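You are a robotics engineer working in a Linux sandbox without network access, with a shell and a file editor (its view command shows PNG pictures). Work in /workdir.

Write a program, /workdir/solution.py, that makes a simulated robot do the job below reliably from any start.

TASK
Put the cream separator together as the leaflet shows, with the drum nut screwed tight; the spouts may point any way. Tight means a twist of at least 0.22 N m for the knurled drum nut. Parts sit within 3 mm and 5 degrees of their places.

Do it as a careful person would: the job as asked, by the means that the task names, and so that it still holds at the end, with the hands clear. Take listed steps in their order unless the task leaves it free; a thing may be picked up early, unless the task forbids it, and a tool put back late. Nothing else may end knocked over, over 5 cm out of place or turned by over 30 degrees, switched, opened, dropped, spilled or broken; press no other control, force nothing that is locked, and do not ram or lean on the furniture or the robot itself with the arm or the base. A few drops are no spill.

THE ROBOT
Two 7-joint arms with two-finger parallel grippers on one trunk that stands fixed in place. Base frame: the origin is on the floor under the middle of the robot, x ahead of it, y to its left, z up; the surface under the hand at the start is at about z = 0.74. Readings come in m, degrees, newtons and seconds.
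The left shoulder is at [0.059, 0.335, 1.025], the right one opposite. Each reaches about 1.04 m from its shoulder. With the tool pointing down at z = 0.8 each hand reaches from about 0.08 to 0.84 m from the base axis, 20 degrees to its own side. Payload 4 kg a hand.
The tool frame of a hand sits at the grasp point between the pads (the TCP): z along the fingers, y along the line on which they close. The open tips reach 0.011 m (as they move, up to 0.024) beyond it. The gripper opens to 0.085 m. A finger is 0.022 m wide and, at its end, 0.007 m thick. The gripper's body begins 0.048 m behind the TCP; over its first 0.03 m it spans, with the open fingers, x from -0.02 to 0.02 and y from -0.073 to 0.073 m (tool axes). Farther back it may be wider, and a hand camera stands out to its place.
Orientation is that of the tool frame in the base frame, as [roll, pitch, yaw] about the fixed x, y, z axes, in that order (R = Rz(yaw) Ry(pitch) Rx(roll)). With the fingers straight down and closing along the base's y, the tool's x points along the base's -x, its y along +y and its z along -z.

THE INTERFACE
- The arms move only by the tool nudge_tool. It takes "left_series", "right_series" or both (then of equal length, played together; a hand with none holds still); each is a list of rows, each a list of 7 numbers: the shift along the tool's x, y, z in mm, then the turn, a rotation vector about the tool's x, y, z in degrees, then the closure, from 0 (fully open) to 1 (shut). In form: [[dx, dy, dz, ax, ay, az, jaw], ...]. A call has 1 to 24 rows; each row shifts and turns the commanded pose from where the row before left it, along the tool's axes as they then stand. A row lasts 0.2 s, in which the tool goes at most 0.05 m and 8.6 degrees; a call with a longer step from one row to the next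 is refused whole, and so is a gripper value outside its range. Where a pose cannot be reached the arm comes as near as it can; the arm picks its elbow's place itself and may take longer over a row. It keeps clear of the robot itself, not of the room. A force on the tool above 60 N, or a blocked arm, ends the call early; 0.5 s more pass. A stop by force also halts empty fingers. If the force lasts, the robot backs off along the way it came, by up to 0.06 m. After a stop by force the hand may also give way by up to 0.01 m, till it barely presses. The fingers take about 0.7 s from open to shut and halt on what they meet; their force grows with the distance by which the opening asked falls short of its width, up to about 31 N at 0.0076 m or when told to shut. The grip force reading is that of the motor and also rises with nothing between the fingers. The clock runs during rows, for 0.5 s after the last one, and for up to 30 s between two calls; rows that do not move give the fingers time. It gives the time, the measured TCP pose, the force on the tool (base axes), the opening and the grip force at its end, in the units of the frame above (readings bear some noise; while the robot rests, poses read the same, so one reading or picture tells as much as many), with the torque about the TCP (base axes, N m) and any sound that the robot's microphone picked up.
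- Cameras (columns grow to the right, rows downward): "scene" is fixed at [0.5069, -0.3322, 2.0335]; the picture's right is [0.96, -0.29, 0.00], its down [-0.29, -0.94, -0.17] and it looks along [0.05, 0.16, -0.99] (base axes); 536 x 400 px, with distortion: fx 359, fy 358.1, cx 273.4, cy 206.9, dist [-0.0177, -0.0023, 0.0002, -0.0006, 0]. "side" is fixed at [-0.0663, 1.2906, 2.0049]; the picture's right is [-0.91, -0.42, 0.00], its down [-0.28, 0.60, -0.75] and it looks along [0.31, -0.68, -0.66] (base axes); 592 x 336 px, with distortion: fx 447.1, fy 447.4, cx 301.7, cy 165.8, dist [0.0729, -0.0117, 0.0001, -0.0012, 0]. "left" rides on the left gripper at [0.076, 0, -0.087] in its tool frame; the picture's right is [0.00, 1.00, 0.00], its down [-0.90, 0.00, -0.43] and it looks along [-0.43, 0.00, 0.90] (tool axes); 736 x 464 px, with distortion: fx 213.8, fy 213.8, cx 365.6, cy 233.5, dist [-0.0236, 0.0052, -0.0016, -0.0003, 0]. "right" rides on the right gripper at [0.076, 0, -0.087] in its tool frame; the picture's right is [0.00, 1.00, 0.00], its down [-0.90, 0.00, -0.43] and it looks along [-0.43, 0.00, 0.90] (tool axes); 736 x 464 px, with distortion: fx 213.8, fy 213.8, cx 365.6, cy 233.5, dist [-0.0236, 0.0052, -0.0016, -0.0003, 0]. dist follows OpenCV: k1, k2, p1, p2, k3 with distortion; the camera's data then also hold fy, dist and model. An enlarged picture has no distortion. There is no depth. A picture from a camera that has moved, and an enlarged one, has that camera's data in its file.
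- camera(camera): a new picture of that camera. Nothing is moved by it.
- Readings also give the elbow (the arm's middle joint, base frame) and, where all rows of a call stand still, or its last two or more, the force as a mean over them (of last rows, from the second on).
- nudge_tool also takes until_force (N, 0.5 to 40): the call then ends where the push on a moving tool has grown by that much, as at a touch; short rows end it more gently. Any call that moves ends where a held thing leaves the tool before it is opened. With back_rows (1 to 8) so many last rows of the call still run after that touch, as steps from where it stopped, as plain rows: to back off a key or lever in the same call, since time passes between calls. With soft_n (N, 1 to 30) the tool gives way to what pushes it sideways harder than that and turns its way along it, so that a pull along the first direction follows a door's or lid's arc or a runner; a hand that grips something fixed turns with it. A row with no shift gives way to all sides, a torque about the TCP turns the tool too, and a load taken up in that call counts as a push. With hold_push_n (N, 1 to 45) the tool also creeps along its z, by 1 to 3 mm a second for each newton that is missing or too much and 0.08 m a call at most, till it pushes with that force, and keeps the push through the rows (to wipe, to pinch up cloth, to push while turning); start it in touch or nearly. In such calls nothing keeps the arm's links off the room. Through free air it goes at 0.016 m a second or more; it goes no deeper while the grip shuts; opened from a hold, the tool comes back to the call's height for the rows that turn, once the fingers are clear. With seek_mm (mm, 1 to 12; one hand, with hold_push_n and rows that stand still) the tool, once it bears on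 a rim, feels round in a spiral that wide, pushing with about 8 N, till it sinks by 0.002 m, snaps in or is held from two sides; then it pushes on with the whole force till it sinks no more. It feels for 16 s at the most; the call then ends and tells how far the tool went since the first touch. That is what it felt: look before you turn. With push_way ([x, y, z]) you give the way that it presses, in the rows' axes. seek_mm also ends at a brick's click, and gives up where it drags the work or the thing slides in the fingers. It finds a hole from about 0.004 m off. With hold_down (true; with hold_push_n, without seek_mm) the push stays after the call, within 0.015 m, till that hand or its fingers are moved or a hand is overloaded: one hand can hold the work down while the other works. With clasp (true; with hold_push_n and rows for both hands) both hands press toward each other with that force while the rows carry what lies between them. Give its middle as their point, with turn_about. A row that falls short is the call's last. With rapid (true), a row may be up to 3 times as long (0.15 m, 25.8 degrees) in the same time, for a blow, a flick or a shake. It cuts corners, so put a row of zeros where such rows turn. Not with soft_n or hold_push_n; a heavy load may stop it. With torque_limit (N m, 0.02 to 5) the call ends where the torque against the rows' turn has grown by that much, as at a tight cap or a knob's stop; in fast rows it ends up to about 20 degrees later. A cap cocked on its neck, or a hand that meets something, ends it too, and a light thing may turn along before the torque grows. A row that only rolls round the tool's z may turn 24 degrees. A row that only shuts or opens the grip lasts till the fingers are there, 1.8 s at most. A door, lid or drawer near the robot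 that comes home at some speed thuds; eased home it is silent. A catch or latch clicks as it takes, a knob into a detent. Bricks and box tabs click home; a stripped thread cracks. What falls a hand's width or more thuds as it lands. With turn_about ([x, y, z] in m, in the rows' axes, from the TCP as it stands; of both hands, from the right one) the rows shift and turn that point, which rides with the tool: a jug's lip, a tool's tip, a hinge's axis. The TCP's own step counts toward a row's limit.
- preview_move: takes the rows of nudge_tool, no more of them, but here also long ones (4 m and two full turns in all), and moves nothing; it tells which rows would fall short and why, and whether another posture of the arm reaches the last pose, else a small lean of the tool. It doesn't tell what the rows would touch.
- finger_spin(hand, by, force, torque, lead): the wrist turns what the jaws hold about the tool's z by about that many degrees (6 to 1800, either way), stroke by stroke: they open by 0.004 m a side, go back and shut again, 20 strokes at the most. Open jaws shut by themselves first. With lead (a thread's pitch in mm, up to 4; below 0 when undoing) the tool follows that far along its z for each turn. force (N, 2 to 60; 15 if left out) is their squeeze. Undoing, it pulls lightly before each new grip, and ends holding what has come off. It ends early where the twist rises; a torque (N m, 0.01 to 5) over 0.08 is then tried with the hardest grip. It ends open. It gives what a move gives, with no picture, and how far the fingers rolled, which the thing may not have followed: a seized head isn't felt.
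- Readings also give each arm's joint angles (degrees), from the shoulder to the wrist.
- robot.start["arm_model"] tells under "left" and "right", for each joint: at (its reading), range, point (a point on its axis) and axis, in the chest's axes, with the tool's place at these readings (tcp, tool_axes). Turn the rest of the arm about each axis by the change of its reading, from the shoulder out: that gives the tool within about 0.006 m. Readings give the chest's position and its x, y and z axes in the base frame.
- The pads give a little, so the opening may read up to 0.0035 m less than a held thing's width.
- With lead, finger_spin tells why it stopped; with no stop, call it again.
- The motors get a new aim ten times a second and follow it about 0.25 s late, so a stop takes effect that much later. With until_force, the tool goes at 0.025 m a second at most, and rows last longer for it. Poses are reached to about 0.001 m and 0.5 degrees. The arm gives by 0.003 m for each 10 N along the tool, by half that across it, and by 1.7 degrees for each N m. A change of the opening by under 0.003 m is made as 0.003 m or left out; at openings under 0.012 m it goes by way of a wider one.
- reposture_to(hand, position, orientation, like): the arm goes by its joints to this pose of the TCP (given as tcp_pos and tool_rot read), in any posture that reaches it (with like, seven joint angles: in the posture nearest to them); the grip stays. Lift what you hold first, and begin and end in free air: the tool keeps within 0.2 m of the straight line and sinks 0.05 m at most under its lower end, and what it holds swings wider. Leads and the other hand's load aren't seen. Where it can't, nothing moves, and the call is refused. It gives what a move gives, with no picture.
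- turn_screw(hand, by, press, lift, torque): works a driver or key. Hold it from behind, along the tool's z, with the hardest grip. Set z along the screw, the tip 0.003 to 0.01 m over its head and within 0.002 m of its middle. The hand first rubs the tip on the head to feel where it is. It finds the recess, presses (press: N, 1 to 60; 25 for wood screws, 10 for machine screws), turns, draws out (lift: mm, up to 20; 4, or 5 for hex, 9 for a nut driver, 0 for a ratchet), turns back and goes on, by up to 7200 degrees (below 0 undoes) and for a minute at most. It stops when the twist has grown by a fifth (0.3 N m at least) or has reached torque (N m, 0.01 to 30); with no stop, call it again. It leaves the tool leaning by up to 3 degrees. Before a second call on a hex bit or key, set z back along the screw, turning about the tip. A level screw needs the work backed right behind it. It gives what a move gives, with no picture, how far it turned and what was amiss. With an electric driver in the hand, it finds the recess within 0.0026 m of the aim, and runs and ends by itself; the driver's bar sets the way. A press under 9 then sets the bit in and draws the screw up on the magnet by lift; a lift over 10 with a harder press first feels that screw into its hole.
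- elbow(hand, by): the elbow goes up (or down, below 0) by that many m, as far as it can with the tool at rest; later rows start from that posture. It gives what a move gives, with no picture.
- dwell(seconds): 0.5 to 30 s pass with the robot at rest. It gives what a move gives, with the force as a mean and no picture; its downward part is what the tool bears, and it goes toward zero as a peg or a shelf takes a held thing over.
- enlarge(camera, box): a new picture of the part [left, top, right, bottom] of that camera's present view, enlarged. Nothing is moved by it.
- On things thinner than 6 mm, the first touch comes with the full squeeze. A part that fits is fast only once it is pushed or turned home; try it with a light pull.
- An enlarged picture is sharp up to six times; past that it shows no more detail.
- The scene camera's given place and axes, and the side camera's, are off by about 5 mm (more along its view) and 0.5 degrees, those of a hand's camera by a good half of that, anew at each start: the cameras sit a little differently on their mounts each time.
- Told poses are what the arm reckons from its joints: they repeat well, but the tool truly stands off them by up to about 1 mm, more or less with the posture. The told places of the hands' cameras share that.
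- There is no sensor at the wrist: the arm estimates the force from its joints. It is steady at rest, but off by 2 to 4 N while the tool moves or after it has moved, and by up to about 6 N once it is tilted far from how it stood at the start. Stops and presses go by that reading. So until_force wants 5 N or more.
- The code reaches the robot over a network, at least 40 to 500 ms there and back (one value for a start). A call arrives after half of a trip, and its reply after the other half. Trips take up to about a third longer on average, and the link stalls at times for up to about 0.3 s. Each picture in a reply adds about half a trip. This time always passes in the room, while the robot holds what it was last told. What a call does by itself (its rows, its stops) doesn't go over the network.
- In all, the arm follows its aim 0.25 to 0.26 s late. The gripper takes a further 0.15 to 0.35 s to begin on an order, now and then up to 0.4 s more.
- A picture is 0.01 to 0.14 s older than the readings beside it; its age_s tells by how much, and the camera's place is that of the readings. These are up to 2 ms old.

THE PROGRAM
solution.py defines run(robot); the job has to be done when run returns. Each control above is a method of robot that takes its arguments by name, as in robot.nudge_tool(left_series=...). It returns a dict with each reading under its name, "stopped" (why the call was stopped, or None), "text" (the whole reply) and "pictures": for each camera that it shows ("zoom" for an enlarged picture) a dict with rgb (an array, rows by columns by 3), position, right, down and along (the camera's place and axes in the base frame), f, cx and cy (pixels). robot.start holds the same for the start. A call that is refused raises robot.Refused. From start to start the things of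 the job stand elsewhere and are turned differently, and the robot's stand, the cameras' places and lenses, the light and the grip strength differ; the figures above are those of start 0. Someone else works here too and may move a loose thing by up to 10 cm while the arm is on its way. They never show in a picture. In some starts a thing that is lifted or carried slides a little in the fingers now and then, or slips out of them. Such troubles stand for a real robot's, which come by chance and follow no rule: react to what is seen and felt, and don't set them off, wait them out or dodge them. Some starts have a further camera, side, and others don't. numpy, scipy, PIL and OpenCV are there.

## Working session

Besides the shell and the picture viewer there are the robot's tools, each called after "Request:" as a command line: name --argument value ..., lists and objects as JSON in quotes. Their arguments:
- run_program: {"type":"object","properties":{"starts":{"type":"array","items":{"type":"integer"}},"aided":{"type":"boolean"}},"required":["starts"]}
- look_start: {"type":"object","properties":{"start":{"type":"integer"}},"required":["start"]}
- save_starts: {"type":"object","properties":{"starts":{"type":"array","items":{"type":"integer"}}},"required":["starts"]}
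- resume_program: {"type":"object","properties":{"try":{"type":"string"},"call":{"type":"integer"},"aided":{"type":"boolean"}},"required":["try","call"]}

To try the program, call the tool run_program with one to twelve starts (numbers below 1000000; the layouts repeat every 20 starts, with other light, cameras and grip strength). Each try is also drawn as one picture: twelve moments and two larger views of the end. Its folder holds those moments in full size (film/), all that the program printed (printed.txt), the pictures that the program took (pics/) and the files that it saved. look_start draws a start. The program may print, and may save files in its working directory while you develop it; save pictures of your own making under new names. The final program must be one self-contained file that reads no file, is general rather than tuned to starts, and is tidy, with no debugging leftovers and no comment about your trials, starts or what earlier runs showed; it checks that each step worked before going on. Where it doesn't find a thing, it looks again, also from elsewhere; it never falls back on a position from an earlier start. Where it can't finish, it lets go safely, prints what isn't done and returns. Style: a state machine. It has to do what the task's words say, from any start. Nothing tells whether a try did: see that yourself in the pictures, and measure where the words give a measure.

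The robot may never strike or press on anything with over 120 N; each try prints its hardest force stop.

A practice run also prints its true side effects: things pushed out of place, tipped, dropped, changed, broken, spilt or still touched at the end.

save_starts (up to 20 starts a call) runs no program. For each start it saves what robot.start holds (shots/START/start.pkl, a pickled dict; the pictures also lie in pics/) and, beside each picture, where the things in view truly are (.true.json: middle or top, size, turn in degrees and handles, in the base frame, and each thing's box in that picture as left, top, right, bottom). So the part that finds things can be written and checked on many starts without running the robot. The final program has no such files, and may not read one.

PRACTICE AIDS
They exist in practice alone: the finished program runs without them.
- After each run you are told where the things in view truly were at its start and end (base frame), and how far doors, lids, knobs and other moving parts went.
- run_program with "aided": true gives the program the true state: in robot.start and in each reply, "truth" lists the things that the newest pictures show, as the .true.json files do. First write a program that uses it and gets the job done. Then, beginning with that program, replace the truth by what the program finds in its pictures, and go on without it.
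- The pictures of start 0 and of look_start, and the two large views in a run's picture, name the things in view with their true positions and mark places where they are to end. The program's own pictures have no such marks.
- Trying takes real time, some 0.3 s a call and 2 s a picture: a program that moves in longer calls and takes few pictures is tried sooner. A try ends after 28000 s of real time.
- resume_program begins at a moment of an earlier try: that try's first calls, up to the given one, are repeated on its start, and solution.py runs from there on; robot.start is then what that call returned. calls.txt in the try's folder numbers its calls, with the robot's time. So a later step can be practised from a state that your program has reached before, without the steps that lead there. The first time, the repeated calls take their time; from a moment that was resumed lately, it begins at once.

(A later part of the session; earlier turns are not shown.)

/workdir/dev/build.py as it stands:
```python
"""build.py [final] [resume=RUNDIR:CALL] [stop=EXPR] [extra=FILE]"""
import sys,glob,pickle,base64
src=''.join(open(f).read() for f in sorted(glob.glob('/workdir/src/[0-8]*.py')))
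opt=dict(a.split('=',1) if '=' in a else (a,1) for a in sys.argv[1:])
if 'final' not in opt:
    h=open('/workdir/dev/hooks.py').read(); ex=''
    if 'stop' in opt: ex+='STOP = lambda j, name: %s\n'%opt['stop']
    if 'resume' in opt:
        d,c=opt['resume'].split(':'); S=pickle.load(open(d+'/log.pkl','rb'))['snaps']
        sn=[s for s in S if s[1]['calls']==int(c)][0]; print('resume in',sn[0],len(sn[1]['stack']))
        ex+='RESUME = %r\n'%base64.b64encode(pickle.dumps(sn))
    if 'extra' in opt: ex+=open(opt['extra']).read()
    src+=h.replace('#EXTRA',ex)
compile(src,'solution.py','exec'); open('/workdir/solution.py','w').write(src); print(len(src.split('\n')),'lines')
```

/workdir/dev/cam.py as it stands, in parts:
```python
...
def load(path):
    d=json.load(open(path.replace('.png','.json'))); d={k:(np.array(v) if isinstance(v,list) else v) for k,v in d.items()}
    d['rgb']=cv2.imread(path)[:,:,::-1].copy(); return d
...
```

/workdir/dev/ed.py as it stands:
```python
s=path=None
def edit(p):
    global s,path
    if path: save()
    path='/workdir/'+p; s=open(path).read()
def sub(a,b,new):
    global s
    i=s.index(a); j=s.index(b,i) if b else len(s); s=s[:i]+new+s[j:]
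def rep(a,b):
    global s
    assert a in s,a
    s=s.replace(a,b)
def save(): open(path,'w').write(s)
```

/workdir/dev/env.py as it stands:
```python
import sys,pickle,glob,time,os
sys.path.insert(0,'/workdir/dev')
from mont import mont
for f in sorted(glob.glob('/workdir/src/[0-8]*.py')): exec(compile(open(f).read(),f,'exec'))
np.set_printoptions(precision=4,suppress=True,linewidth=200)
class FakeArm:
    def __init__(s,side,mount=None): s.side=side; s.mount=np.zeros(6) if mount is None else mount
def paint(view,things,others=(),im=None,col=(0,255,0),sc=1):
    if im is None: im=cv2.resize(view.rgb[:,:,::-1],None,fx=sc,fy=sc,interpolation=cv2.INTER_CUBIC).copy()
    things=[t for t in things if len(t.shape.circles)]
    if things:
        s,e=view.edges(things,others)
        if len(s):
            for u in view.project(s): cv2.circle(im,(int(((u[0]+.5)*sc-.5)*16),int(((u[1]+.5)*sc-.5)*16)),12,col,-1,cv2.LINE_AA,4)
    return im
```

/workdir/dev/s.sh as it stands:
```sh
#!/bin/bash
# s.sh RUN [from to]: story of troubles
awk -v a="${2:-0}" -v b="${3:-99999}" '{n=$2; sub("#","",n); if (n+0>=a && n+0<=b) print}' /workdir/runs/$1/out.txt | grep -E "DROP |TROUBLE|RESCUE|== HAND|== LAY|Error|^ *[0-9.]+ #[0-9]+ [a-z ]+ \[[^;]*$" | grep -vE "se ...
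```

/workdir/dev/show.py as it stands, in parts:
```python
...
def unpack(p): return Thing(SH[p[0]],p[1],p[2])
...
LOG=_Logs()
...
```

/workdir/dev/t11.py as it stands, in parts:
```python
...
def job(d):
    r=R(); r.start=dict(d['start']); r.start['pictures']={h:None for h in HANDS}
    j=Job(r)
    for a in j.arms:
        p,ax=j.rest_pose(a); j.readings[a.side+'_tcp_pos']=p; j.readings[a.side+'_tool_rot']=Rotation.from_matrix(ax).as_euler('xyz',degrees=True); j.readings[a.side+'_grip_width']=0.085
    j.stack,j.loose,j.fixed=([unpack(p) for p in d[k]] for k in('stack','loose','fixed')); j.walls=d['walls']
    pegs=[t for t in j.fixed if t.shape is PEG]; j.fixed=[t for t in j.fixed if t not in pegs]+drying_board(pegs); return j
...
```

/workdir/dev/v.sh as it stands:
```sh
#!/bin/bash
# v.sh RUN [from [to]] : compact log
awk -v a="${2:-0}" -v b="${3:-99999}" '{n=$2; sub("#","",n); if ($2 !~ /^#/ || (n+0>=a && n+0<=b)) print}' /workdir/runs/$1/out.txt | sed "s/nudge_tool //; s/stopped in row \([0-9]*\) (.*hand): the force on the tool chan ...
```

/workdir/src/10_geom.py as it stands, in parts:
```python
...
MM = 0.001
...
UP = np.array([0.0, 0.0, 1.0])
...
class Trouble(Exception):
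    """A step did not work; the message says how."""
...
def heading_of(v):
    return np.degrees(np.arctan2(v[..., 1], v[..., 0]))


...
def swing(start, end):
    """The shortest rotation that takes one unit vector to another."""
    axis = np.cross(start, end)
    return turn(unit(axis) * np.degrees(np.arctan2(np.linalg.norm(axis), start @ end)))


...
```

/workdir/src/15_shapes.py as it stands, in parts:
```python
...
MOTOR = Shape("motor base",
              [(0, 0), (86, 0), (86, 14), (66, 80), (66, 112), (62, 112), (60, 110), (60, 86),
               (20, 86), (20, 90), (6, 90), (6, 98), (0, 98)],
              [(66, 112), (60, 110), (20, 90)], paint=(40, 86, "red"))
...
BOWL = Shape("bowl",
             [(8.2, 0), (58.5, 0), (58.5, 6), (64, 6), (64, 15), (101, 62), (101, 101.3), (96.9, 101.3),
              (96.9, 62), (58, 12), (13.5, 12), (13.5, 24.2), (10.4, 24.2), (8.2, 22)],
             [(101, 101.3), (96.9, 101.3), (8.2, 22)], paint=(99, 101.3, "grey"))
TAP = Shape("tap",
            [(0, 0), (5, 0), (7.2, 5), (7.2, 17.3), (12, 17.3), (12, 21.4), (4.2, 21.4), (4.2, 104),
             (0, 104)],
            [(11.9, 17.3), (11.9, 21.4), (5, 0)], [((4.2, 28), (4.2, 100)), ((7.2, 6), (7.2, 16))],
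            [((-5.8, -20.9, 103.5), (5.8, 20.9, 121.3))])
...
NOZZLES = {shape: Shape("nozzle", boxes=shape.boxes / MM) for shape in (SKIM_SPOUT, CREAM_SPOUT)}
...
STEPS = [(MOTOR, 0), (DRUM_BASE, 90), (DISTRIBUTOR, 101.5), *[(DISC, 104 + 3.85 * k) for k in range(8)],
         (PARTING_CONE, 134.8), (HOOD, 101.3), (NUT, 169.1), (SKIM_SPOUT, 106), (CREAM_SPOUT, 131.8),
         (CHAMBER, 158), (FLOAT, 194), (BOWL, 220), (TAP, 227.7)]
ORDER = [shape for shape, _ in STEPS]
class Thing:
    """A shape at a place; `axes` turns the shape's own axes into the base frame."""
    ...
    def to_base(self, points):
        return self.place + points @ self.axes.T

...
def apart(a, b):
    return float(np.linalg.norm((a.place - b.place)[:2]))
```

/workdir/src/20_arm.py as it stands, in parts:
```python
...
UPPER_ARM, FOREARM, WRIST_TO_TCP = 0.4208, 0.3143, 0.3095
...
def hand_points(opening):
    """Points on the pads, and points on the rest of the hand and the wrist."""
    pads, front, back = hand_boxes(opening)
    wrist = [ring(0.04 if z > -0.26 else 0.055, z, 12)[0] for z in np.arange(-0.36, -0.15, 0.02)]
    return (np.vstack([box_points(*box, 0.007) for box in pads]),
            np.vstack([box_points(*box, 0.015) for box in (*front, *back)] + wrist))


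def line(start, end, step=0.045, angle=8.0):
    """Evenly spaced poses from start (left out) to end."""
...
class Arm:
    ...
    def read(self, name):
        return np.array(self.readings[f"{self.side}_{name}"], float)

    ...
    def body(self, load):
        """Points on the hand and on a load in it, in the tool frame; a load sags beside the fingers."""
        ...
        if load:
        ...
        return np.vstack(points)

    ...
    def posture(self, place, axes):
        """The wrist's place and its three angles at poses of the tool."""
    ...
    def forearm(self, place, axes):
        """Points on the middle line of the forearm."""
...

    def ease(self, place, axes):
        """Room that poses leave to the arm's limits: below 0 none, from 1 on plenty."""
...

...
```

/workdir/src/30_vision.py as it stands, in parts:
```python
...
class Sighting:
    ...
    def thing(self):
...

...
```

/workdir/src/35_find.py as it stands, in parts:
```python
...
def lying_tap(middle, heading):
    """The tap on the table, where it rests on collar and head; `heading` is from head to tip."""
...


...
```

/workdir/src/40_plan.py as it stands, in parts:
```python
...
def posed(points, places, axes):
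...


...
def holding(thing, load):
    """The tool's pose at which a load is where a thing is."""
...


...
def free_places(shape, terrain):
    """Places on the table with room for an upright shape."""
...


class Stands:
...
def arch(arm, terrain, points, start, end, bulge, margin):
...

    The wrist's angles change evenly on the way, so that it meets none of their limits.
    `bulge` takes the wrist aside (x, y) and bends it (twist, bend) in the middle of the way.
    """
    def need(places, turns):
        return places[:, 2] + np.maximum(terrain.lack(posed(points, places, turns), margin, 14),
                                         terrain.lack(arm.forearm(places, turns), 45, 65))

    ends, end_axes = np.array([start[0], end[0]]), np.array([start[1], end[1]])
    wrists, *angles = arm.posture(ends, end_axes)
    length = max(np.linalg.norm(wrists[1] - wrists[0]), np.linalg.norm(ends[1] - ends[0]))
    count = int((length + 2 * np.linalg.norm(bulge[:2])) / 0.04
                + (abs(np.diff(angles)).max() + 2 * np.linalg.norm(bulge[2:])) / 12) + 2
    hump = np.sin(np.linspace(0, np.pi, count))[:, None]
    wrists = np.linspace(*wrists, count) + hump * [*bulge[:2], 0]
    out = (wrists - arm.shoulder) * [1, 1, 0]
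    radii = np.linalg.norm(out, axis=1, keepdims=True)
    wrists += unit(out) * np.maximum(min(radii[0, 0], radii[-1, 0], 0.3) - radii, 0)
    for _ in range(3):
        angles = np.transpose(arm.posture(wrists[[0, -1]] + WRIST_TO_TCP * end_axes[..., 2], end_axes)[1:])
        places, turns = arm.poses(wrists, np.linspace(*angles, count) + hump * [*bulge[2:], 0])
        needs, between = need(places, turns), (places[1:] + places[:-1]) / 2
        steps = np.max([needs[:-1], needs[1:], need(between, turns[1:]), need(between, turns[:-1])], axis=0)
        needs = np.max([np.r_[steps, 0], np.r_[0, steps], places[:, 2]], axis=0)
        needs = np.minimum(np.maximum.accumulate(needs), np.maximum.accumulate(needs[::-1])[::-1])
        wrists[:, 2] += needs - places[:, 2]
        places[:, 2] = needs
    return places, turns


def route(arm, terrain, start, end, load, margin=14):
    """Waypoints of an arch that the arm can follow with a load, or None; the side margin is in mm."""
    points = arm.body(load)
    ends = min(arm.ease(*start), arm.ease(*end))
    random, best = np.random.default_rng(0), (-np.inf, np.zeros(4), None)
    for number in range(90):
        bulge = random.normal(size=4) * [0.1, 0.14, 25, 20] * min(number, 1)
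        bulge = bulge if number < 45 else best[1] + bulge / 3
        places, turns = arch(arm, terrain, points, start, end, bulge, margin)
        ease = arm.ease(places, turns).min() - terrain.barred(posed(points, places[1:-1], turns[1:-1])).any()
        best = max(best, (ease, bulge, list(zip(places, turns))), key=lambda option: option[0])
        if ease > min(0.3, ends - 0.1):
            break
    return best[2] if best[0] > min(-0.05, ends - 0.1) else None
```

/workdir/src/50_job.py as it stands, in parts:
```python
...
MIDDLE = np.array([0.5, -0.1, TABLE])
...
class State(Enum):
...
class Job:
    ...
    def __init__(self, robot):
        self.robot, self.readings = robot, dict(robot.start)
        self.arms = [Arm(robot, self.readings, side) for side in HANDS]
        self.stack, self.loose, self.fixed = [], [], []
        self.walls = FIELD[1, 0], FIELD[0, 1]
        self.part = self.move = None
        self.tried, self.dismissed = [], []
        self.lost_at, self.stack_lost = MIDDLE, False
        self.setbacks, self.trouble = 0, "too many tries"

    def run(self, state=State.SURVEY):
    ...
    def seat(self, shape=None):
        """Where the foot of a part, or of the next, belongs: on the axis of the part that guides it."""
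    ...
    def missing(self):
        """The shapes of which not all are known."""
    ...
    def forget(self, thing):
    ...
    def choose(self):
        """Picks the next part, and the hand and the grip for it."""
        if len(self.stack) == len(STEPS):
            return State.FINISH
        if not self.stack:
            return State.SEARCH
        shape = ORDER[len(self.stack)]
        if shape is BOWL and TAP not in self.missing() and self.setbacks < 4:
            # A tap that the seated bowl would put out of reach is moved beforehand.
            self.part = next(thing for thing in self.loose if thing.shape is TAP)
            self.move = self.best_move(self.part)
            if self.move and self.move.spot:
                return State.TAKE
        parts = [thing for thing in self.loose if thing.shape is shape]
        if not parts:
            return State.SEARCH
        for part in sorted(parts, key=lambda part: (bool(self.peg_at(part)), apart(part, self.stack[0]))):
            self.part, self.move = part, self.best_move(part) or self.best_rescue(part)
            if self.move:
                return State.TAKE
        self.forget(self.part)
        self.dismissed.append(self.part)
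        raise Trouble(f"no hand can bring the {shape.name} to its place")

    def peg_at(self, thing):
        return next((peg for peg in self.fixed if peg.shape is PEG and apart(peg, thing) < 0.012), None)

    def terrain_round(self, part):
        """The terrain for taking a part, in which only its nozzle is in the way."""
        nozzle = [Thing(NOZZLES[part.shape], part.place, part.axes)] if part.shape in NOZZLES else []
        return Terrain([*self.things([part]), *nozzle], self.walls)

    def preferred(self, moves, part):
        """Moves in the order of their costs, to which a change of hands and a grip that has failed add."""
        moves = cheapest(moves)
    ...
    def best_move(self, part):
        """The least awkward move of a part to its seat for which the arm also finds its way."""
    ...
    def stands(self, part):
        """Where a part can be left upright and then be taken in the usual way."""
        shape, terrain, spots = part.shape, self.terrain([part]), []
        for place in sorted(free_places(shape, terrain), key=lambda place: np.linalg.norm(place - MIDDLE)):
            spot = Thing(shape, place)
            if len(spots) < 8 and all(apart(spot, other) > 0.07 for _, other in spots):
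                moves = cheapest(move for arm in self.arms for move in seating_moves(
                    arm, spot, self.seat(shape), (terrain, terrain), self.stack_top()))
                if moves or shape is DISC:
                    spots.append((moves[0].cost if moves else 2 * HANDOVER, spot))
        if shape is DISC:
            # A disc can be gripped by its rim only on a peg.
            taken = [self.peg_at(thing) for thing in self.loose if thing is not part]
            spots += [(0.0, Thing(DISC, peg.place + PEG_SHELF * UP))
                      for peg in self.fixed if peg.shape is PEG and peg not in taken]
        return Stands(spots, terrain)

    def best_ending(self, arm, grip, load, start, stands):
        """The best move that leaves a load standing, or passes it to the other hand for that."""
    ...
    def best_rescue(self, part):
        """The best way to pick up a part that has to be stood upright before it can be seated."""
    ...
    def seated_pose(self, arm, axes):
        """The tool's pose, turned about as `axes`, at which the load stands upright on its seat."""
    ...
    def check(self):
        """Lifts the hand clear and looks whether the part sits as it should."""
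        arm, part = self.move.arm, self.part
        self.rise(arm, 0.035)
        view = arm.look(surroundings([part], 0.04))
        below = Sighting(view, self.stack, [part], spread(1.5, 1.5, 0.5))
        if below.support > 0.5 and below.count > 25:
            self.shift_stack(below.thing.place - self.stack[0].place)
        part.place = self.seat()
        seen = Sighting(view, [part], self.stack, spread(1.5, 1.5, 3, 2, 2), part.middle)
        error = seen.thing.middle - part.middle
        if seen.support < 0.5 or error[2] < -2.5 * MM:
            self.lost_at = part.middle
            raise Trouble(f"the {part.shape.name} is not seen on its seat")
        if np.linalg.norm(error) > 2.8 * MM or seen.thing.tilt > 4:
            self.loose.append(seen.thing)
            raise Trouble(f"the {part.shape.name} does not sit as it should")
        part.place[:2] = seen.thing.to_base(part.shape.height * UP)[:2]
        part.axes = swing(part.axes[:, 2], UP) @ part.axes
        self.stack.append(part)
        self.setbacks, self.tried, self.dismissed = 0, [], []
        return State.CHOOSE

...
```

```bash
cd /workdir && cat > dev/t50.py <<'E'
"""replay the CARRY route of a snapshot; clearances of the load, hand, forearm to the stack along the actual rows"""
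exec(open('/workdir/dev/t11.py').read().split("if __file__")[0])
run=sys.argv[1]; call=int(sys.argv[2]); run='/workdir/runs/'+run if '/workdir/runs/'+run in LOG else 'runs/'+run
name,d=[(n,s) for n,s in LOG[run]['snaps'] if s['calls']==call][-1]
j=job(d); m=d['move']; arm=j.arms[m[0]]
arm.load=unpack(d['arms'][m[0]][3]); arm.opening=d['arms'][m[0]][2]
v=[v for v in LOG[run]['views'] if v['call']<=call][-1]
p,ax,w=v['tool']; p=np.array(eval(sys.argv[3]))/1000
j.readings[arm.side+'_tcp_pos']=p; j.readings[arm.side+'_tool_rot']=Rotation.from_matrix(ax).as_euler('xyz',degrees=True); j.readings[arm.side+'_grip_width']=0.0439
place,axes=j.seated_pose(arm,m[2])
terrain=j.terrain()
W=route(arm,terrain,(arm.place,arm.axes),(place,axes),arm.load)
poses=[];last=(arm.place,arm.axes)
for wp in W: poses+=line(last,wp,0.03); last=wp
cloud=np.vstack([t.to_base(t.shape.cloud) for t in j.stack]); own=sum([[t.shape.name]*len(t.shape.cloud) for t in j.stack],[]); T=KDTree(cloud)
print('stack',j.stack[0].place, [ (t.shape.name,round(heading_of(t.axes[:,0]))) for t in j.stack if t.shape in NOZZLES])
for k,(p,a) in enumerate(poses):
    def near(pts):
        dd,ii=T.query(pts); b=dd.argmin(); return '%4.0f %-6s'%(dd[b]*1e3,own[ii[b]][:6])
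    wr=p-WRIST_TO_TCP*a[:,2]; fore=arm.forearm(p,a); fore=np.linspace(fore[0],fore[-1],30)
    upper=np.linspace(fore[-1],arm.shoulder,30)
    print(k+1,np.round(p*1e3),np.round(a[:,2],2),'load',near(posed(arm.load.to_base(TAP.cloud),p,a)),'hand',near(posed(np.vstack(hand_points(.0439)),p,a)),'fore',near(fore),'upper',near(upper),np.round(arm.posture(p,a)[1:]))
E
python3 dev/t50.py 050_start140 487 "[734.1,230.7,777.3]"
```

```text
stack [ 0.5779 -0.1231  0.74  ] [('skim spout', -15), ('cream spout', -19)]
1 [734. 231. 797.] [ 0.41 -0.57 -0.71] load  249 motor  hand  265 motor  fore  425 bowl   upper  473 bowl   [-72.  41. 120.]
2 [717. 218. 797.] [ 0.37 -0.58 -0.72] load  223 motor  hand  246 motor  fore  416 bowl   upper  472 bowl   [-70.  42. 120.]
3 [699. 204. 797.] [ 0.33 -0.59 -0.73] load  198 motor  hand  229 motor  fore  407 bowl   upper  470 bowl   [-68.  42. 120.]
4 [686. 193. 809.] [ 0.3  -0.6  -0.74] load  178 motor  hand  216 motor  fore  398 bowl   upper  471 bowl   [-66.  43. 119.]
5 [673. 182. 820.] [ 0.28 -0.6  -0.75] load  159 motor  hand  205 motor  fore  389 bowl   upper  473 bowl   [-64.  43. 119.]
6 [656. 171. 822.] [ 0.24 -0.6  -0.76] load  137 motor  hand  193 motor  fore  379 bowl   upper  473 bowl   [-62.  44. 119.]
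7 [640. 161. 823.] [ 0.2  -0.6  -0.77] load  116 motor  hand  178 bowl   fore  369 bowl   upper  472 bowl   [-59.  45. 118.]
8 [622. 152. 823.] [ 0.16 -0.6  -0.79] load   97 motor  hand  166 bowl   fore  359 bowl   upper  471 bowl   [-57.  45. 118.]
9 [605. 143. 824.] [ 0.12 -0.59 -0.8 ] load   80 motor  hand  155 bowl   fore  349 bowl   upper  470 bowl   [-55.  46. 118.]
10 [588. 136. 824.] [ 0.08 -0.58 -0.81] load   67 motor  hand  146 bowl   fore  339 bowl   upper  469 bowl   [-53.  46. 117.]
11 [572. 129. 824.] [ 0.04 -0.57 -0.82] load   57 motor  hand  139 bowl   fore  329 bowl   upper  468 bowl   [-51.  47. 117.]
12 [555. 123. 824.] [ 0.01 -0.56 -0.83] load   52 motor  hand  134 bowl   fore  319 bowl   upper  467 bowl   [-49.  48. 117.]
13 [539. 117. 824.] [-0.03 -0.54 -0.84] load   51 motor  hand  128 bowl   fore  309 bowl   upper  466 bowl   [-47.  48. 116.]
14 [523. 113. 824.] [-0.07 -0.52 -0.85] load   54 motor  hand  124 bowl   fore  300 bowl   upper  465 bowl   [-45.  49. 116.]
15 [508. 108. 824.] [-0.1  -0.5  -0.86] load   61 motor  hand  120 bowl   fore  290 bowl   upper  464 bowl   [-42.  50. 116.]
16 [478. 103. 824.] [-0.16 -0.46 -0.87] load   83 motor  hand  118 bowl   fore  272 bowl   upper  463 bowl   [-38.  51. 115.]
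17 [452. 100. 824.] [-0.22 -0.4  -0.89] load  111 motor  hand  118 bowl   fore  254 bowl   upper  461 bowl   [-34.  52. 114.]
18 [428.  99. 824.] [-0.26 -0.34 -0.9 ] load  139 motor  hand  114 bowl   fore  237 bowl   upper  460 bowl   [-30.  53. 114.]
19 [410.  99. 829.] [-0.29 -0.27 -0.92] load  163 motor  hand  112 bowl   fore  221 bowl   upper  461 bowl   [-25.  54. 113.]
20 [398.  99. 835.] [-0.3  -0.2  -0.93] load  183 motor  hand  112 bowl   fore  208 bowl   upper  464 bowl   [-21.  56. 112.]
21 [389. 100. 842.] [-0.29 -0.13 -0.95] load  199 motor  hand  115 bowl   fore  196 bowl   upper  467 bowl   [-17.  57. 112.]
22 [384. 100. 848.] [-0.28 -0.07 -0.96] load  204 motor  hand  120 bowl   fore  186 bowl   upper  470 bowl   [-13.  58. 111.]
23 [383. 100. 856.] [-0.25 -0.   -0.97] load  207 motor  hand  117 bowl   fore  179 bowl   upper  473 bowl   [ -8.  59. 110.]
24 [386.  98. 864.] [-0.21  0.06 -0.98] load  207 motor  hand  114 bowl   fore  175 bowl   upper  476 bowl   [ -4.  61. 110.]
25 [392.  95. 874.] [-0.16  0.12 -0.98] load  202 motor  hand  109 bowl   fore  173 bowl   upper  478 bowl   [  0.  62. 109.]
26 [400.  90. 884.] [-0.1   0.17 -0.98] load  193 motor  hand  101 bowl   fore  173 bowl   upper  480 bowl   [  4.  63. 108.]
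27 [402.  89. 911.] [-0.09  0.17 -0.98] load  193 cream  hand   92 bowl   fore  194 bowl   upper  492 bowl   [  5.  67. 109.]
28 [403.  88. 939.] [-0.09  0.17 -0.98] load  182 bowl   hand   86 bowl   fore  216 bowl   upper  503 bowl   [  5.  71. 109.]
29 [404.  87. 966.] [-0.08  0.18 -0.98] load  168 bowl   hand   84 bowl   fore  239 bowl   upper  511 bowl   [  5.  76. 109.]
30 [405.  86. 994.] [-0.07  0.18 -0.98] load  157 bowl   hand   84 bowl   fore  263 bowl   upper  518 bowl   [  6.  80. 110.]
31 [ 407.   85. 1021.] [-0.06  0.19 -0.98] load  151 bowl   hand   87 bowl   fore  287 bowl   upper  524 bowl   [  6.  85. 110.]
32 [ 408.   84. 1049.] [-0.06  0.19 -0.98] load  149 bowl   hand   93 bowl   fore  312 bowl   upper  527 bowl   [  6.  89. 111.]
33 [ 409.   83. 1076.] [-0.05  0.2  -0.98] load  147 bowl   hand  105 bowl   fore  338 bowl   upper  529 bowl   [  7.  94. 112.]
34 [ 410.   83. 1104.] [-0.04  0.2  -0.98] load  148 bowl   hand  120 bowl   fore  363 bowl   upper  530 bowl   [  7.  99. 112.]
35 [ 412.   82. 1132.] [-0.03  0.21 -0.98] load  153 bowl   hand  135 bowl   fore  389 bowl   upper  529 bowl   [  8. 103. 113.]
36 [ 431.   64. 1132.] [ 0.04  0.16 -0.99] load  127 bowl   hand  116 bowl   fore  392 bowl   upper  528 bowl   [  8.  99. 113.]
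37 [ 450.   46. 1132.] [ 0.1   0.11 -0.99] load  101 bowl   hand   95 bowl   fore  392 bowl   upper  528 bowl   [  9.  95. 112.]
38 [ 469.   28. 1132.] [ 0.17  0.06 -0.98] load   77 bowl   hand   76 bowl   fore  390 bowl   upper  528 bowl   [  9.  90. 111.]
39 [ 488.   10. 1132.] [ 0.24  0.01 -0.97] load   53 bowl   hand   59 bowl   fore  387 bowl   upper  528 bowl   [ 10.  84. 111.]
40 [ 507.   -8. 1132.] [ 0.3  -0.04 -0.95] load   20 bowl   hand   52 bowl   fore  381 bowl   upper  527 bowl   [ 11.  79. 110.]
41 [ 526.  -25. 1132.] [ 0.37 -0.08 -0.93] load    0 bowl   hand   49 bowl   fore  373 bowl   upper  526 bowl   [ 12.  73. 109.]
42 [ 545.  -43. 1132.] [ 0.43 -0.13 -0.89] load   19 bowl   hand   39 bowl   fore  363 bowl   upper  525 bowl   [ 13.  66. 107.]
43 [ 555.  -56. 1157.] [ 0.47 -0.16 -0.87] load   40 bowl   hand   63 bowl   fore  379 bowl   upper  524 bowl   [ 14.  66. 107.]
44 [ 565.  -68. 1182.] [ 0.51 -0.19 -0.84] load   66 bowl   hand   90 bowl   fore  395 bowl   upper  523 bowl   [ 14.  66. 107.]
45 [ 575.  -80. 1207.] [ 0.55 -0.21 -0.81] load   85 bowl   hand  118 bowl   fore  409 bowl   upper  520 bowl   [ 15.  66. 106.]
46 [ 586.  -92. 1232.] [ 0.59 -0.24 -0.77] load   92 bowl   hand  146 bowl   fore  423 bowl   upper  516 bowl   [ 16.  67. 106.]
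47 [ 596. -105. 1258.] [ 0.63 -0.26 -0.73] load  103 bowl   hand  172 bowl   fore  435 bowl   upper  510 bowl   [ 17.  67. 106.]
48 [ 587. -108. 1254.] [ 0.63 -0.21 -0.75] load  100 bowl   hand  171 bowl   fore  435 bowl   upper  502 bowl   [ 21.  71. 107.]
49 [ 580. -109. 1254.] [ 0.64 -0.14 -0.76] load  102 bowl   hand  172 bowl   fore  435 bowl   upper  492 bowl   [ 25.  76. 109.]
50 [ 590. -134. 1254.] [ 0.7  -0.16 -0.69] load   87 bowl   hand  179 bowl   fore  420 bowl   upper  489 bowl   [ 30.  70. 104.]
51 [ 587. -140. 1245.] [ 0.72 -0.11 -0.68] load   78 bowl   hand  174 bowl   fore  410 bowl   upper  482 bowl   [ 34.  72. 104.]
52 [ 584. -147. 1235.] [ 0.75 -0.07 -0.66] load   68 bowl   hand  160 bowl   fore  399 bowl   upper  475 bowl   [ 38.  73. 103.]
53 [ 579. -149. 1216.] [ 0.76 -0.01 -0.65] load   56 bowl   hand  139 bowl   fore  381 bowl   upper  469 bowl   [ 43.  74. 102.]
54 [ 573. -142. 1192.] [ 0.75  0.04 -0.66] load   58 bowl   hand  117 bowl   fore  363 bowl   upper  468 bowl   [ 44.  74. 102.]
55 [ 567. -134. 1167.] [ 0.74  0.08 -0.66] load   63 bowl   hand   96 bowl   fore  344 bowl   upper  466 bowl   [ 46.  75. 102.]
56 [ 561. -127. 1143.] [ 0.73  0.13 -0.67] load   39 bowl   hand   78 bowl   fore  324 bowl   upper  463 bowl   [ 47.  75. 102.]
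```

```bash
cd /workdir && cat dev/ed.py; cat dev/show.py | head -30; cat > dev/t51.py <<'E'
"""dense clearance of the routes of all TAKE and CARRY snapshots"""
exec(open('/workdir/dev/t11.py').read().split("if __file__")[0])
def setpose(j,arm,p,ax,w):
    j.readings[arm.side+'_tcp_pos']=p; j.readings[arm.side+'_tool_rot']=Rotation.from_matrix(ax).as_euler('xyz',degrees=True); j.readings[arm.side+'_grip_width']=w
def dense(arm,W):
    poses=[];last=W[0]
    for wp in W[1:]: poses+=line(last,wp,0.004,1); last=wp
    return np.array([p for p,a in poses]),np.array([a for p,a in poses])
n=0;t0=time.time();rows=0
for run in sorted(sum([glob.glob('/workdir/runs/%s_*'%a) for a in sys.argv[1:]],[])):
  for name,d in LOG[run]['snaps']:
    if name not in('CARRY','TAKE'): continue
    j=job(d); m=d['move']; arm=j.arms[m[0]]
    vs=[v for v in LOG[run]['views'] if v['call']<=d['calls']]
    v=vs[-1]; p,ax,w=v['tool']
    if name=='CARRY':
        arm.load=unpack(d['arms'][m[0]][3]); arm.opening=d['arms'][m[0]][2]; setpose(j,arm,p+0.012*UP,ax,m[4]['width'])
        end=j.seated_pose(arm,m[2])
    else:
        if v['side']==arm.side: setpose(j,arm,p,ax,w)
        arm.opening=m[4]['opening']; pl,a=holding(unpack(d['part']),unpack(m[1])); end=(pl+0.03*UP,a)
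    terrain=j.terrain(); W=route(arm,terrain,(arm.place,arm.axes),end,arm.load)
    if W is None: print(run[-12:],d['calls'],name,'no route at 14'); continue
    P,A=dense(arm,W); pts=arm.body(arm.load)
    lack=np.array([terrain.lack(posed(pts,p,a),4,0) for p,a in zip(P,A)]); n+=1
    last=(arm.place,arm.axes)
    for wp in W: rows+=len(line(last,wp,0.03 if arm.load else 0.045)); last=wp
    longest=max(np.linalg.norm((a[0]-b[0])[:2]) for a,b in zip(W,W[1:]))
    if lack.max()>-0.008 or longest>0.09: print(run[-12:],d['calls'],name,d['part'][0],'lack %.0f longest %.0f'%(lack.max()*1e3,longest*1e3),'ease %.2f'%arm.ease(P,A).min())
print(n,'routes',rows,'rows',time.time()-t0)
E
python3 dev/t51.py 050 049 | tail -40
```

```text
s=path=None
def edit(p):
    global s,path
    if path: save()
    path='/workdir/'+p; s=open(path).read()
def sub(a,b,new):
    global s
    i=s.index(a); j=s.index(b,i) if b else len(s); s=s[:i]+new+s[j:]
def rep(a,b):
    global s
    assert a in s,a
    s=s.replace(a,b)
def save(): open(path,'w').write(s)
"""show.py RUN call [call...] : pictures with the fitted edges"""
exec(open('/workdir/dev/env.py').read())
SH={s.name:s for s in [*ORDER,STAND,PEG,LEAFLET]}
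SH["rack"]=PEG
def unpack(p): return Thing(SH[p[0]],p[1],p[2])
def load_view(run,L):
    fs=sorted(glob.glob(f'{run}/pics/*_zoom.png'),key=lambda f:int(os.path.basename(f).split('_')[0])) 
    first=min(v['call'] for v in LOG[run]['views']); 
    idx=[v['call'] for v in LOG[run]['views']].index(L['call'])
    f=fs[idx+len(fs)-len(LOG[run]['views'])]
    rgb=cv2.imread(f)[:,:,::-1].copy(); p,a,fo,c=L['told']
    pic=dict(rgb=rgb,position=p,right=a[0],down=a[1],along=a[2],f=fo,cx=c[0],cy=c[1])
    tp,ta,w=L['tool']; pads,front,_=hand_boxes(w)
    return View(pic,FakeArm(L['side'],L['mount']),[tp+box_points(lo-MM,hi+MM,1.0)@ta.T for lo,hi in (*pads,*front)])
class _Logs(dict):
    def __missing__(s,run): s[run]=pickle.load(open(run+'/log.pkl','rb')); return s[run]
LOG=_Logs()
def get(run,call): 
    L=[v for v in LOG[run]['views'] if v['call']==call][0]; return L,load_view(run,L)
if __file__.endswith('show.py'):
    run=sys.argv[1]; ims=[]
    for c in sys.argv[2:]:
        raw=c.endswith('r'); L,v=get(run,int(c.rstrip('r'))); im=paint(v,[])
        if not raw:
            for k,s in enumerate(L['seen']):
                paint(v,[unpack(p) for p in s['after']],[unpack(p) for p in s['others']],im,[(0,255,0),(0,0,255),(255,0,255),(0,255,255)][k%4])
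        cv2.putText(im,c,(5,20),0,0.7,(0,0,255),2); ims.append(im)
    while len(ims)>1 and len(ims)%2: ims.append(ims[0]*0)
    out=np.vstack([np.hstack(ims[i:i+2]) for i in range(0,len(ims),2)])
    cv2.imwrite('/workdir/dev/o.png',out)
049_start132 402 CARRY tap lack -18 longest 162 ease 1.18
049_start134 45 CARRY distributor lack -15 longest 100 ease 1.58
049_start134 411 CARRY tap lack -14 longest 121 ease 0.58
049_start135 475 CARRY tap lack -18 longest 98 ease 0.61
049_start136 402 TAKE float lack -14 longest 96 ease 1.17
049_start136 409 CARRY float lack -15 longest 103 ease 1.03
049_start136 458 CARRY tap lack -14 longest 98 ease 0.46
049_start138 513 CARRY tap lack -17 longest 161 ease 0.65
049_start139 424 CARRY bowl lack -15 longest 96 ease 1.09
049_start139 444 CARRY tap lack -14 longest 106 ease 0.63
050_start140 487 CARRY tap lack 42 longest 182 ease 0.80
050_start141 213 CARRY drum hood lack -16 longest 93 ease 1.45
050_start141 425 TAKE tap lack -14 longest 118 ease 0.77
050_start141 432 CARRY tap lack -31 longest 130 ease 0.49
050_start143 217 CARRY drum nut lack -15 longest 113 ease 1.34
050_start143 402 CARRY tap lack -14 longest 90 ease 0.76
050_start144 51 CARRY distributor lack -15 longest 102 ease 1.16
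050_start144 199 CARRY drum hood lack -18 longest 110 ease 2.08
050_start144 327 CARRY skim spout lack -14 longest 102 ease 1.28
050_start145 367 CARRY cream spout lack -14 longest 96 ease 1.21
050_start145 395 CARRY float lack -15 longest 116 ease 1.10
050_start145 443 CARRY tap lack -14 longest 134 ease 0.39
050_start146 382 CARRY float lack -22 longest 97 ease 1.17
050_start146 423 TAKE tap lack -14 longest 93 ease 0.57
050_start146 430 CARRY tap lack -15 longest 133 ease 0.58
050_start147 51 CARRY distributor lack -15 longest 98 ease 1.27
050_start147 416 CARRY tap lack -14 longest 98 ease 0.52
050_start148 459 CARRY tap lack -14 longest 92 ease 0.80
050_start149 492 CARRY tap lack -11 longest 116 ease 0.41
050_start150 401 TAKE tap lack -17 longest 111 ease 0.75
050_start150 408 CARRY tap lack -29 longest 95 ease 0.35
960 routes 20341 rows 51.98094129562378
```

```bash
cd /workdir && cat > /tmp/e.py <<'E'
exec(open('/workdir/dev/ed.py').read())
edit('src/40_plan.py')
sub('''    def need(places, turns):
        return places[:, 2] + np.maximum''','''    ends, end_axes = np.array([start[0]''','''    def need(places, turns):
        return places[:, 2] + np.maximum(terrain.lack(posed(points, places, turns), margin, 14),
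                                         terrain.lack(arm.forearm(places, turns), 45, 65))

    def rises(places, turns):
        needs, between = need(places, turns), (places[1:] + places[:-1]) / 2
        steps = np.max([needs[:-1], needs[1:], need(between, turns[1:]), need(between, turns[:-1])], axis=0)
        needs = np.max([np.r_[steps, 0], np.r_[0, steps], places[:, 2]], axis=0)
        needs = np.minimum(np.maximum.accumulate(needs), np.maximum.accumulate(needs[::-1])[::-1])
        return (needs - places[:, 2])[:, None] * UP

''')
sub('''        needs, between = need(places, turns), (places[1:] + places[:-1]) / 2
        steps = np.max([needs[:-1], needs[1:], need(between, turns[1:]), need(between, turns[:-1])], axis=0)
        needs = np.max([np.r_[steps, 0], np.r_[0, steps], places[:, 2]], axis=0)
        needs = np.minimum(np.maximum.accumulate(needs), np.maximum.accumulate(needs[::-1])[::-1])
        wrists[:, 2]''','''def route(''','''        rise = rises(places, turns)
        wrists, places = wrists + rise, places + rise
    # A wrist that rises swings the tool, which leaves long steps; they are split and checked again.
    poses = list(zip(places, turns))
    poses[1:] = [pose for step in zip(poses, poses[1:]) for pose in line(*step, 0.045, 16)]
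    places, turns = (np.array(column) for column in zip(*poses))
    return places + rises(places, turns), turns


''')
save()
E
python3 /tmp/e.py && python3 dev/t51.py 050 049 | tail -20
```

```text
960 routes 21082 rows 60.246967792510986
```

```bash
cd /workdir && bash dev/s.sh 050_start151 | cut -c1-230 | tail -42; ls runs/050_start151/film
```

```text
#423 == TAKE 18 tap at [732 -153 752] tilt 93 right cost 3 lean -12 take -96 w8 h46 RESCUE spot [718 -335 752]
#434 == LAY 18 right cost 3 spot [718 -335 752] 
#435 TROUBLE 1 the right arm did not get where it was sent: stopped in row 13 (right hand): the held thing lef
#440 tap [869 -280 753] t93
#468 TROUBLE 1 the left arm did not get where it was sent: stopped in row 11 (left hand): the held thing left 
#476 tap [716 -83 753] t93
#476 TROUBLE 2 no hand can bring the tap to its place
#479 tap [716 -84 753] t93
#479 TROUBLE 3 no hand can bring the tap to its place
#481 tap [715 -84 753] t93
#481 TROUBLE 4 no hand can bring the tap to its place
#484 tap [715 -85 753] t93
#484 TROUBLE 5 no hand can bring the tap to its place
#486 tap [715 -85 753] t93
#486 TROUBLE 6 no hand can bring the tap to its place
#488 tap [715 -85 753] t93
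#488 TROUBLE 7 no hand can bring the tap to its place
#490 tap [716 -85 753] t93
#490 TROUBLE 8 no hand can bring the tap to its place
#494 tap [715 -84 753] t93
#494 TROUBLE 9 no hand can bring the tap to its place
#497 tap [715 -84 753] t93
#497 TROUBLE 10 no hand can bring the tap to its place
#501 tap [715 -85 753] t93
#501 TROUBLE 11 no hand can bring the tap to its place
#503 tap [716 -86 753] t93
#503 TROUBLE 12 no hand can bring the tap to its place
#505 tap [715 -85 753] t93
#505 TROUBLE 13 no hand can bring the tap to its place
#507 tap [715 -85 753] t93
#507 TROUBLE 14 no hand can bring the tap to its place
#511 tap [715 -84 753] t93
00_0s.png
01_46s.png
02_95s.png
03_134s.png
04_187s.png
05_239s.png
06_334s.png
07_417s.png
08_574s.png
09_794s.png
10_886s.png
11_1032s.png
```

View /workdir/runs/050_start151/film/11_1032s.png

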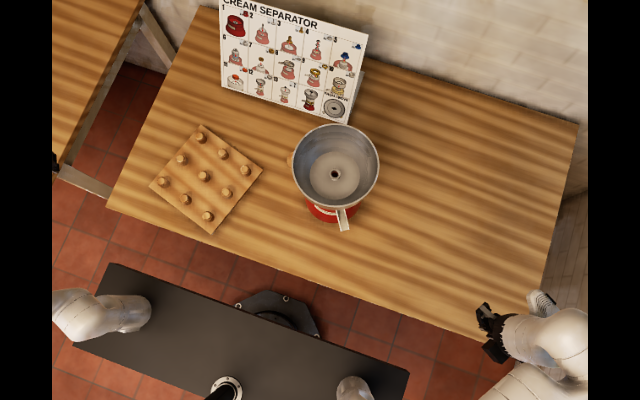

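```bash
cd /workdir && grep -n "def apart" -A4 src/*.py && cat > /tmp/e.py <<'E'
exec(open('/workdir/dev/ed.py').read())
edit('src/50_job.py')
rep('''        self.setbacks, self.trouble = 0, "too many tries"
''','''        self.highest, self.setbacks, self.trouble = 0, 0, "too many tries"
''')
rep(''' and TAP not in self.missing() and self.setbacks < 4:''',''' and TAP not in self.missing():''')
rep('''            if self.move:
                return State.TAKE
        self.forget(self.part)
        self.dismissed.append(self.part)
        raise Trouble(f"no hand can bring the {shape.name} to its place")
''','''            if self.move:
                return State.TAKE
        if shape is TAP and self.uncover(self.part):
            return State.TAKE
        self.forget(self.part)
        self.dismissed.append(self.part)
        raise Trouble(f"no hand can bring the {shape.name} to its place")

    def uncover(self, tap):
        """Plans to take the bowl off again, if that lets a hand get at the tap; tells whether it does."""
        bowl = self.stack.pop()
        self.move = self.best_move(tap) and self.best_rescue(bowl)
        (self.loose if self.move else self.stack).append(bowl)
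        self.part = bowl if self.move else tap
        return bool(self.move)
''')
rep('''        for place in sorted(free_places(shape, terrain), key=lambda place: np.linalg.norm(place - MIDDLE)):
            spot = Thing(shape, place)
            if len(spots) < 8 and all(apart(spot, other) > 0.07 for _, other in spots):
''','''        taps = [thing for thing in self.loose if shape is BOWL and thing.shape is TAP]
        for place in sorted(free_places(shape, terrain), key=lambda place: np.linalg.norm(place - MIDDLE)):
            spot = Thing(shape, place)
            if (len(spots) < 8 and all(apart(spot, other) > 0.07 for _, other in spots)
                    and all(apart(spot, tap) > 0.25 for tap in taps)):
''')
rep('''        self.setbacks, self.tried, self.dismissed = 0, [], []
        return State.CHOOSE''','''        if len(self.stack) > self.highest:
            self.highest, self.setbacks = len(self.stack), 0
        self.tried, self.dismissed = [], []
        return State.CHOOSE''')
save()
E
python3 /tmp/e.py && cat > dev/t52.py <<'E'
"""random fallen taps with the bowl on: direct, relay, uncover or none"""
exec(open('/workdir/dev/t11.py').read().split("if __file__")[0])
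import collections
rng=np.random.default_rng(int(sys.argv[2])); C=collections.Counter()
for run in sorted(glob.glob('/workdir/runs/%s_*'%sys.argv[1])):
    d=[s for n,s in LOG[run]['snaps'] if n=='CHOOSE' and len(s['stack'])==19]
    if not d: continue
    out=[]
    for k in range(5):
        j=job(d[0]); j.loose=[]; c=j.stack[0].place[:2]
        while True:
            mid=c+rng.normal(size=2)*0.14; tap=lying_tap(mid,rng.uniform(-180,180))
            if 0.33<mid[0]<0.86 and j.terrain().lack(tap.to_base(TAP.probe),2,0)<2*MM or (np.linalg.norm(tap.to_base(TAP.probe)[:,:2]-c,axis=1).min()>MOTOR.radius and np.linalg.norm(mid-c)<0.15): break
        j.loose.append(tap); story=[]
        while len(j.stack)<len(STEPS) and len(story)<6:
            shape=ORDER[len(j.stack)]
            try: st=j.choose()
            except Trouble as e: story.append('FAIL'); break
            j.loose.remove(j.part); m=j.move
            if m.put is None and m.spot is None:
                pl,ax=holding(j.part,m.load); m=j.best_ending(m.arm,m.grip,m.load,(pl+0.04*UP,ax),j.stands(j.part)); story.append('off' if m and not m.onward else 'OFF?')
                if not m: break
                j.loose.append(m.spot); continue
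            if m.spot: story.append('lay'); j.loose.append(m.spot); continue
            ax=m.put@m.load.axes; j.stack.append(Thing(shape,j.seat(),swing(ax[:,2],UP)@ax)); story.append(shape.name)
        C[' '.join(story)]+=1
        if story[-1]!='tap': out.append((np.round((mid-c)*1e3),round(heading_of(-tap.axes[:,2])),story))
    print(run[-12:],np.round(c*1e3),out,flush=True)
print(C)
E
time python3 dev/t52.py 050 0
```

```text
src/15_shapes.py:209:def apart(a, b):
src/15_shapes.py-210-    return float(np.linalg.norm((a.place - b.place)[:2]))
src/15_shapes.py-211-
src/15_shapes.py-212-
050_start140 [ 578. -123.] [(array([ 58., 146.]), -170, ['FAIL'])]
050_start141 [531. -51.] []
050_start142 [ 583. -153.] []
050_start143 [ 613. -205.] []
050_start144 [ 579. -248.] [(array([118.,  11.]), -93, ['FAIL'])]
050_start145 [ 647. -275.] [(array([190., 140.]), 3, ['FAIL'])]
050_start146 [ 707. -129.] [(array([ 149., -129.]), 104, ['FAIL'])]
050_start147 [ 504. -212.] []
050_start148 [ 499. -174.] []
050_start149 [ 610. -160.] []
050_start150 [ 626. -208.] []
050_start151 [572. -92.] []
Counter({'lay tap': 38, 'tap': 9, 'off lay bowl tap': 9, 'FAIL': 4})
real	4m14.344s
user	4m34.597s
sys	0m0.250s
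```

```bash
cd /workdir && python3 dev/build.py resume=runs/050_start151:476
```

```text
resume in CHOOSE 19
2409 lines
```

Request:
resume_program --try "050_start151" --call 476

```text
start 151: the program ran to its end; ended at 1088 s after 71 calls; force stops 0; side effects: none; picture: runs/052_start151/film.png
truly, at the start (base frame, m): separator motor base middle [0.572, -0.093, 0.796], turned -89.0 degrees; drum base middle [0.382, 0.051, 0.787], turned 46.0 degrees; brass distributor middle [0.424, -0.057, 0.768], turned -102.0 degrees; cone disc middle [0.437, 0.4, 0.771], turned -107.0 degrees; cone disc middle [0.411, 0.316, 0.771], turned -107.0 degrees; cone disc middle [0.385, 0.232, 0.771], turned -107.0 degrees; cone disc middle [0.521, 0.375, 0.771], turned -107.0 degrees; cone disc middle [0.495, 0.29, 0.771], turned -107.0 degrees; cone disc middle [0.469, 0.206, 0.771], turned -107.0 degrees; cone disc middle [0.605, 0.349, 0.771], turned -107.0 degrees; cone disc middle [0.579, 0.265, 0.771], turned -107.0 degrees; blue parting cone middle [0.553, 0.18, 0.776], turned -107.0 degrees; drum hood middle [0.387, -0.196, 0.774], turned -21.0 degrees; white skim spout middle [0.415, -0.434, 0.756], turned -13.0 degrees; yellow cream spout middle [0.623, -0.3, 0.756], turned 90.0 degrees; float chamber middle [0.583, -0.45, 0.774], turned 95.0 degrees
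truly, at the end (base frame, m): separator motor base middle [0.572, -0.093, 0.796], turned -89.0 degrees; drum base middle [0.572, -0.093, 0.875], turned -3.0 degrees; brass distributor middle [0.572, -0.093, 0.869], turned -108.0 degrees; cone disc middle [0.572, -0.093, 0.879], turned -120.0 degrees; cone disc middle [0.572, -0.093, 0.867], turned -121.0 degrees; cone disc middle [0.573, -0.093, 0.86], turned -109.0 degrees; cone disc middle [0.573, -0.093, 0.875], turned -113.0 degrees; cone disc middle [0.573, -0.093, 0.864], turned -110.0 degrees; cone disc middle [0.573, -0.093, 0.852], turned -108.0 degrees; cone disc middle [0.573, -0.093, 0.871], turned -116.0 degrees; cone disc middle [0.572, -0.093, 0.856], turned -116.0 degrees; blue parting cone middle [0.573, -0.093, 0.888], turned -113.0 degrees; drum hood middle [0.573, -0.093, 0.875], turned -27.0 degrees; white skim spout middle [0.546, -0.11, 0.862], turned -57.0 degrees; yellow cream spout middle [0.584, -0.112, 0.888], turned 37.0 degrees; float chamber middle [0.57, -0.094, 0.932], turned 92.0 degrees
stack 20
```

```bash
cd /workdir && bash dev/v.sh 052_start151 | grep -E "==|TROUBLE" | cut -c1-170; cat dev/x_dropA.py; cat dev/x_dropB.py
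```

```text
 933.8 #476 == CHOOSE 19 
 933.8 #476 == TAKE 18 bowl at [571.86 -92.07 960.] tilt 0 right cost 0.04 lean 0 take 53 w5 h89 RESCUE
 947.2 #483 == LIFT 18 
 948.6 #484 == SET_DOWN 18 
 949.9 #486 == LAY 18 right cost 0.0 spot [500. -320. 740.] tool z [0.04 -0.07 -1.]
 965.1 #492 == CHOOSE 18 
 965.1 #492 == TAKE 18 tap at [715.63 -83.02 752.92] tilt 93 left cost 6.94 lean 36 take -61 w8 h80 RESCUE spot [715.63 21.65 752.92]
 988.6 #501 == LIFT 18 
 990.0 #502 == LAY 18 left cost 6.9 spot [715.63 21.65 752.92] tool z [0.15 -0.57 -0.81]
 999.7 #507 == CHOOSE 18 
 999.7 #507 == TAKE 18 bowl at [500. -320. 740.] tilt 0 right cost 0.41 lean 0 take 25 w5 h89 put 25
1015.5 #514 == LIFT 18 
1017.0 #515 == CARRY 18 
1025.0 #519 == FIT 18 
1031.6 #524 == CHECK 18 
1032.6 #526 == CHOOSE 19 
1032.6 #526 == TAKE 19 tap at [715.63 21.65 752.92] tilt 93 left cost 2.10 lean 45 take -75 w42 h112 put -165
1051.2 #533 == LIFT 19 
1052.6 #534 == CARRY 19 
1065.3 #537 == FIT 19 
1072.7 #542 == CHECK 19 
1073.8 #544 == CHOOSE 20 
1073.8 #544 == FINISH 20 
DROPS = lambda r: [int(k) for k in r.choice([1, 2, 2, 4, 7, 10, 11, 11, 12, 13], 6, replace=False)]
_fr = Job.follow_route; _DONE = set()
def _fr2(self, arm, place, axes, step=0.045):
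    rnd = _J.setdefault("rnd", np.random.default_rng(int(abs(self.stack[0].place[0]) * 1e7) % 100000 if self.stack else 0)) if self.stack else None
    k = len(self.stack)
    if rnd is not None and "drops" not in _J: _J["drops"] = DROPS(rnd); note("DROPS", _J["drops"])
    if _J.get("state") == "CARRY" and arm.load and k in _J["drops"] and k not in _DONE:
        _DONE.add(k)
        poses, last = [], (arm.place, arm.axes)
        for w in route(arm, self.terrain(), last, (place, axes), arm.load):
            poses += line(last, w, step); last = w
        rows = arm.rows(poses); n = max(int(rnd.uniform(0.2, 0.8) * len(rows)), 1)
        jaw = float(np.clip(1 - (arm.width + 0.012) / FULL_OPENING, 0, 1))
        rows = rows[:n] + [r[:6] + [jaw] for r in rows[n:n + 3]]
        cut = max(len(rows) - 24, 0)
        if cut: arm.play(rows[:cut])
        arm.play(rows[cut:]); arm.play([arm.row()])
        note("DROP", arm.load.shape.name, "%d/%d" % (n, len(poses)), arm.held.place * 1000)
        raise Trouble("dropped " + arm.load.shape.name)
    return _fr(self, arm, place, axes, step)
Job.follow_route = _fr2
DROPS = lambda r: [int(k) for k in r.choice([14, 15, 16, 17, 18, 19], 3, replace=False)]
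_fr = Job.follow_route; _DONE = set()
def _fr2(self, arm, place, axes, step=0.045):
    rnd = _J.setdefault("rnd", np.random.default_rng(int(abs(self.stack[0].place[0]) * 1e7) % 100000 if self.stack else 0)) if self.stack else None
    k = len(self.stack)
    if rnd is not None and "drops" not in _J: _J["drops"] = DROPS(rnd); note("DROPS", _J["drops"])
    if _J.get("state") == "CARRY" and arm.load and k in _J["drops"] and k not in _DONE:
        _DONE.add(k)
        poses, last = [], (arm.place, arm.axes)
        for w in route(arm, self.terrain(), last, (place, axes), arm.load):
            poses += line(last, w, step); last = w
        rows = arm.rows(poses); n = max(int(rnd.uniform(0.2, 0.8) * len(rows)), 1)
        jaw = float(np.clip(1 - (arm.width + 0.012) / FULL_OPENING, 0, 1))
        rows = rows[:n] + [r[:6] + [jaw] for r in rows[n:n + 3]]
        cut = max(len(rows) - 24, 0)
        if cut: arm.play(rows[:cut])
        arm.play(rows[cut:]); arm.play([arm.row()])
        note("DROP", arm.load.shape.name, "%d/%d" % (n, len(poses)), arm.held.place * 1000)
        raise Trouble("dropped " + arm.load.shape.name)
    return _fr(self, arm, place, axes, step)
Job.follow_route = _fr2
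```

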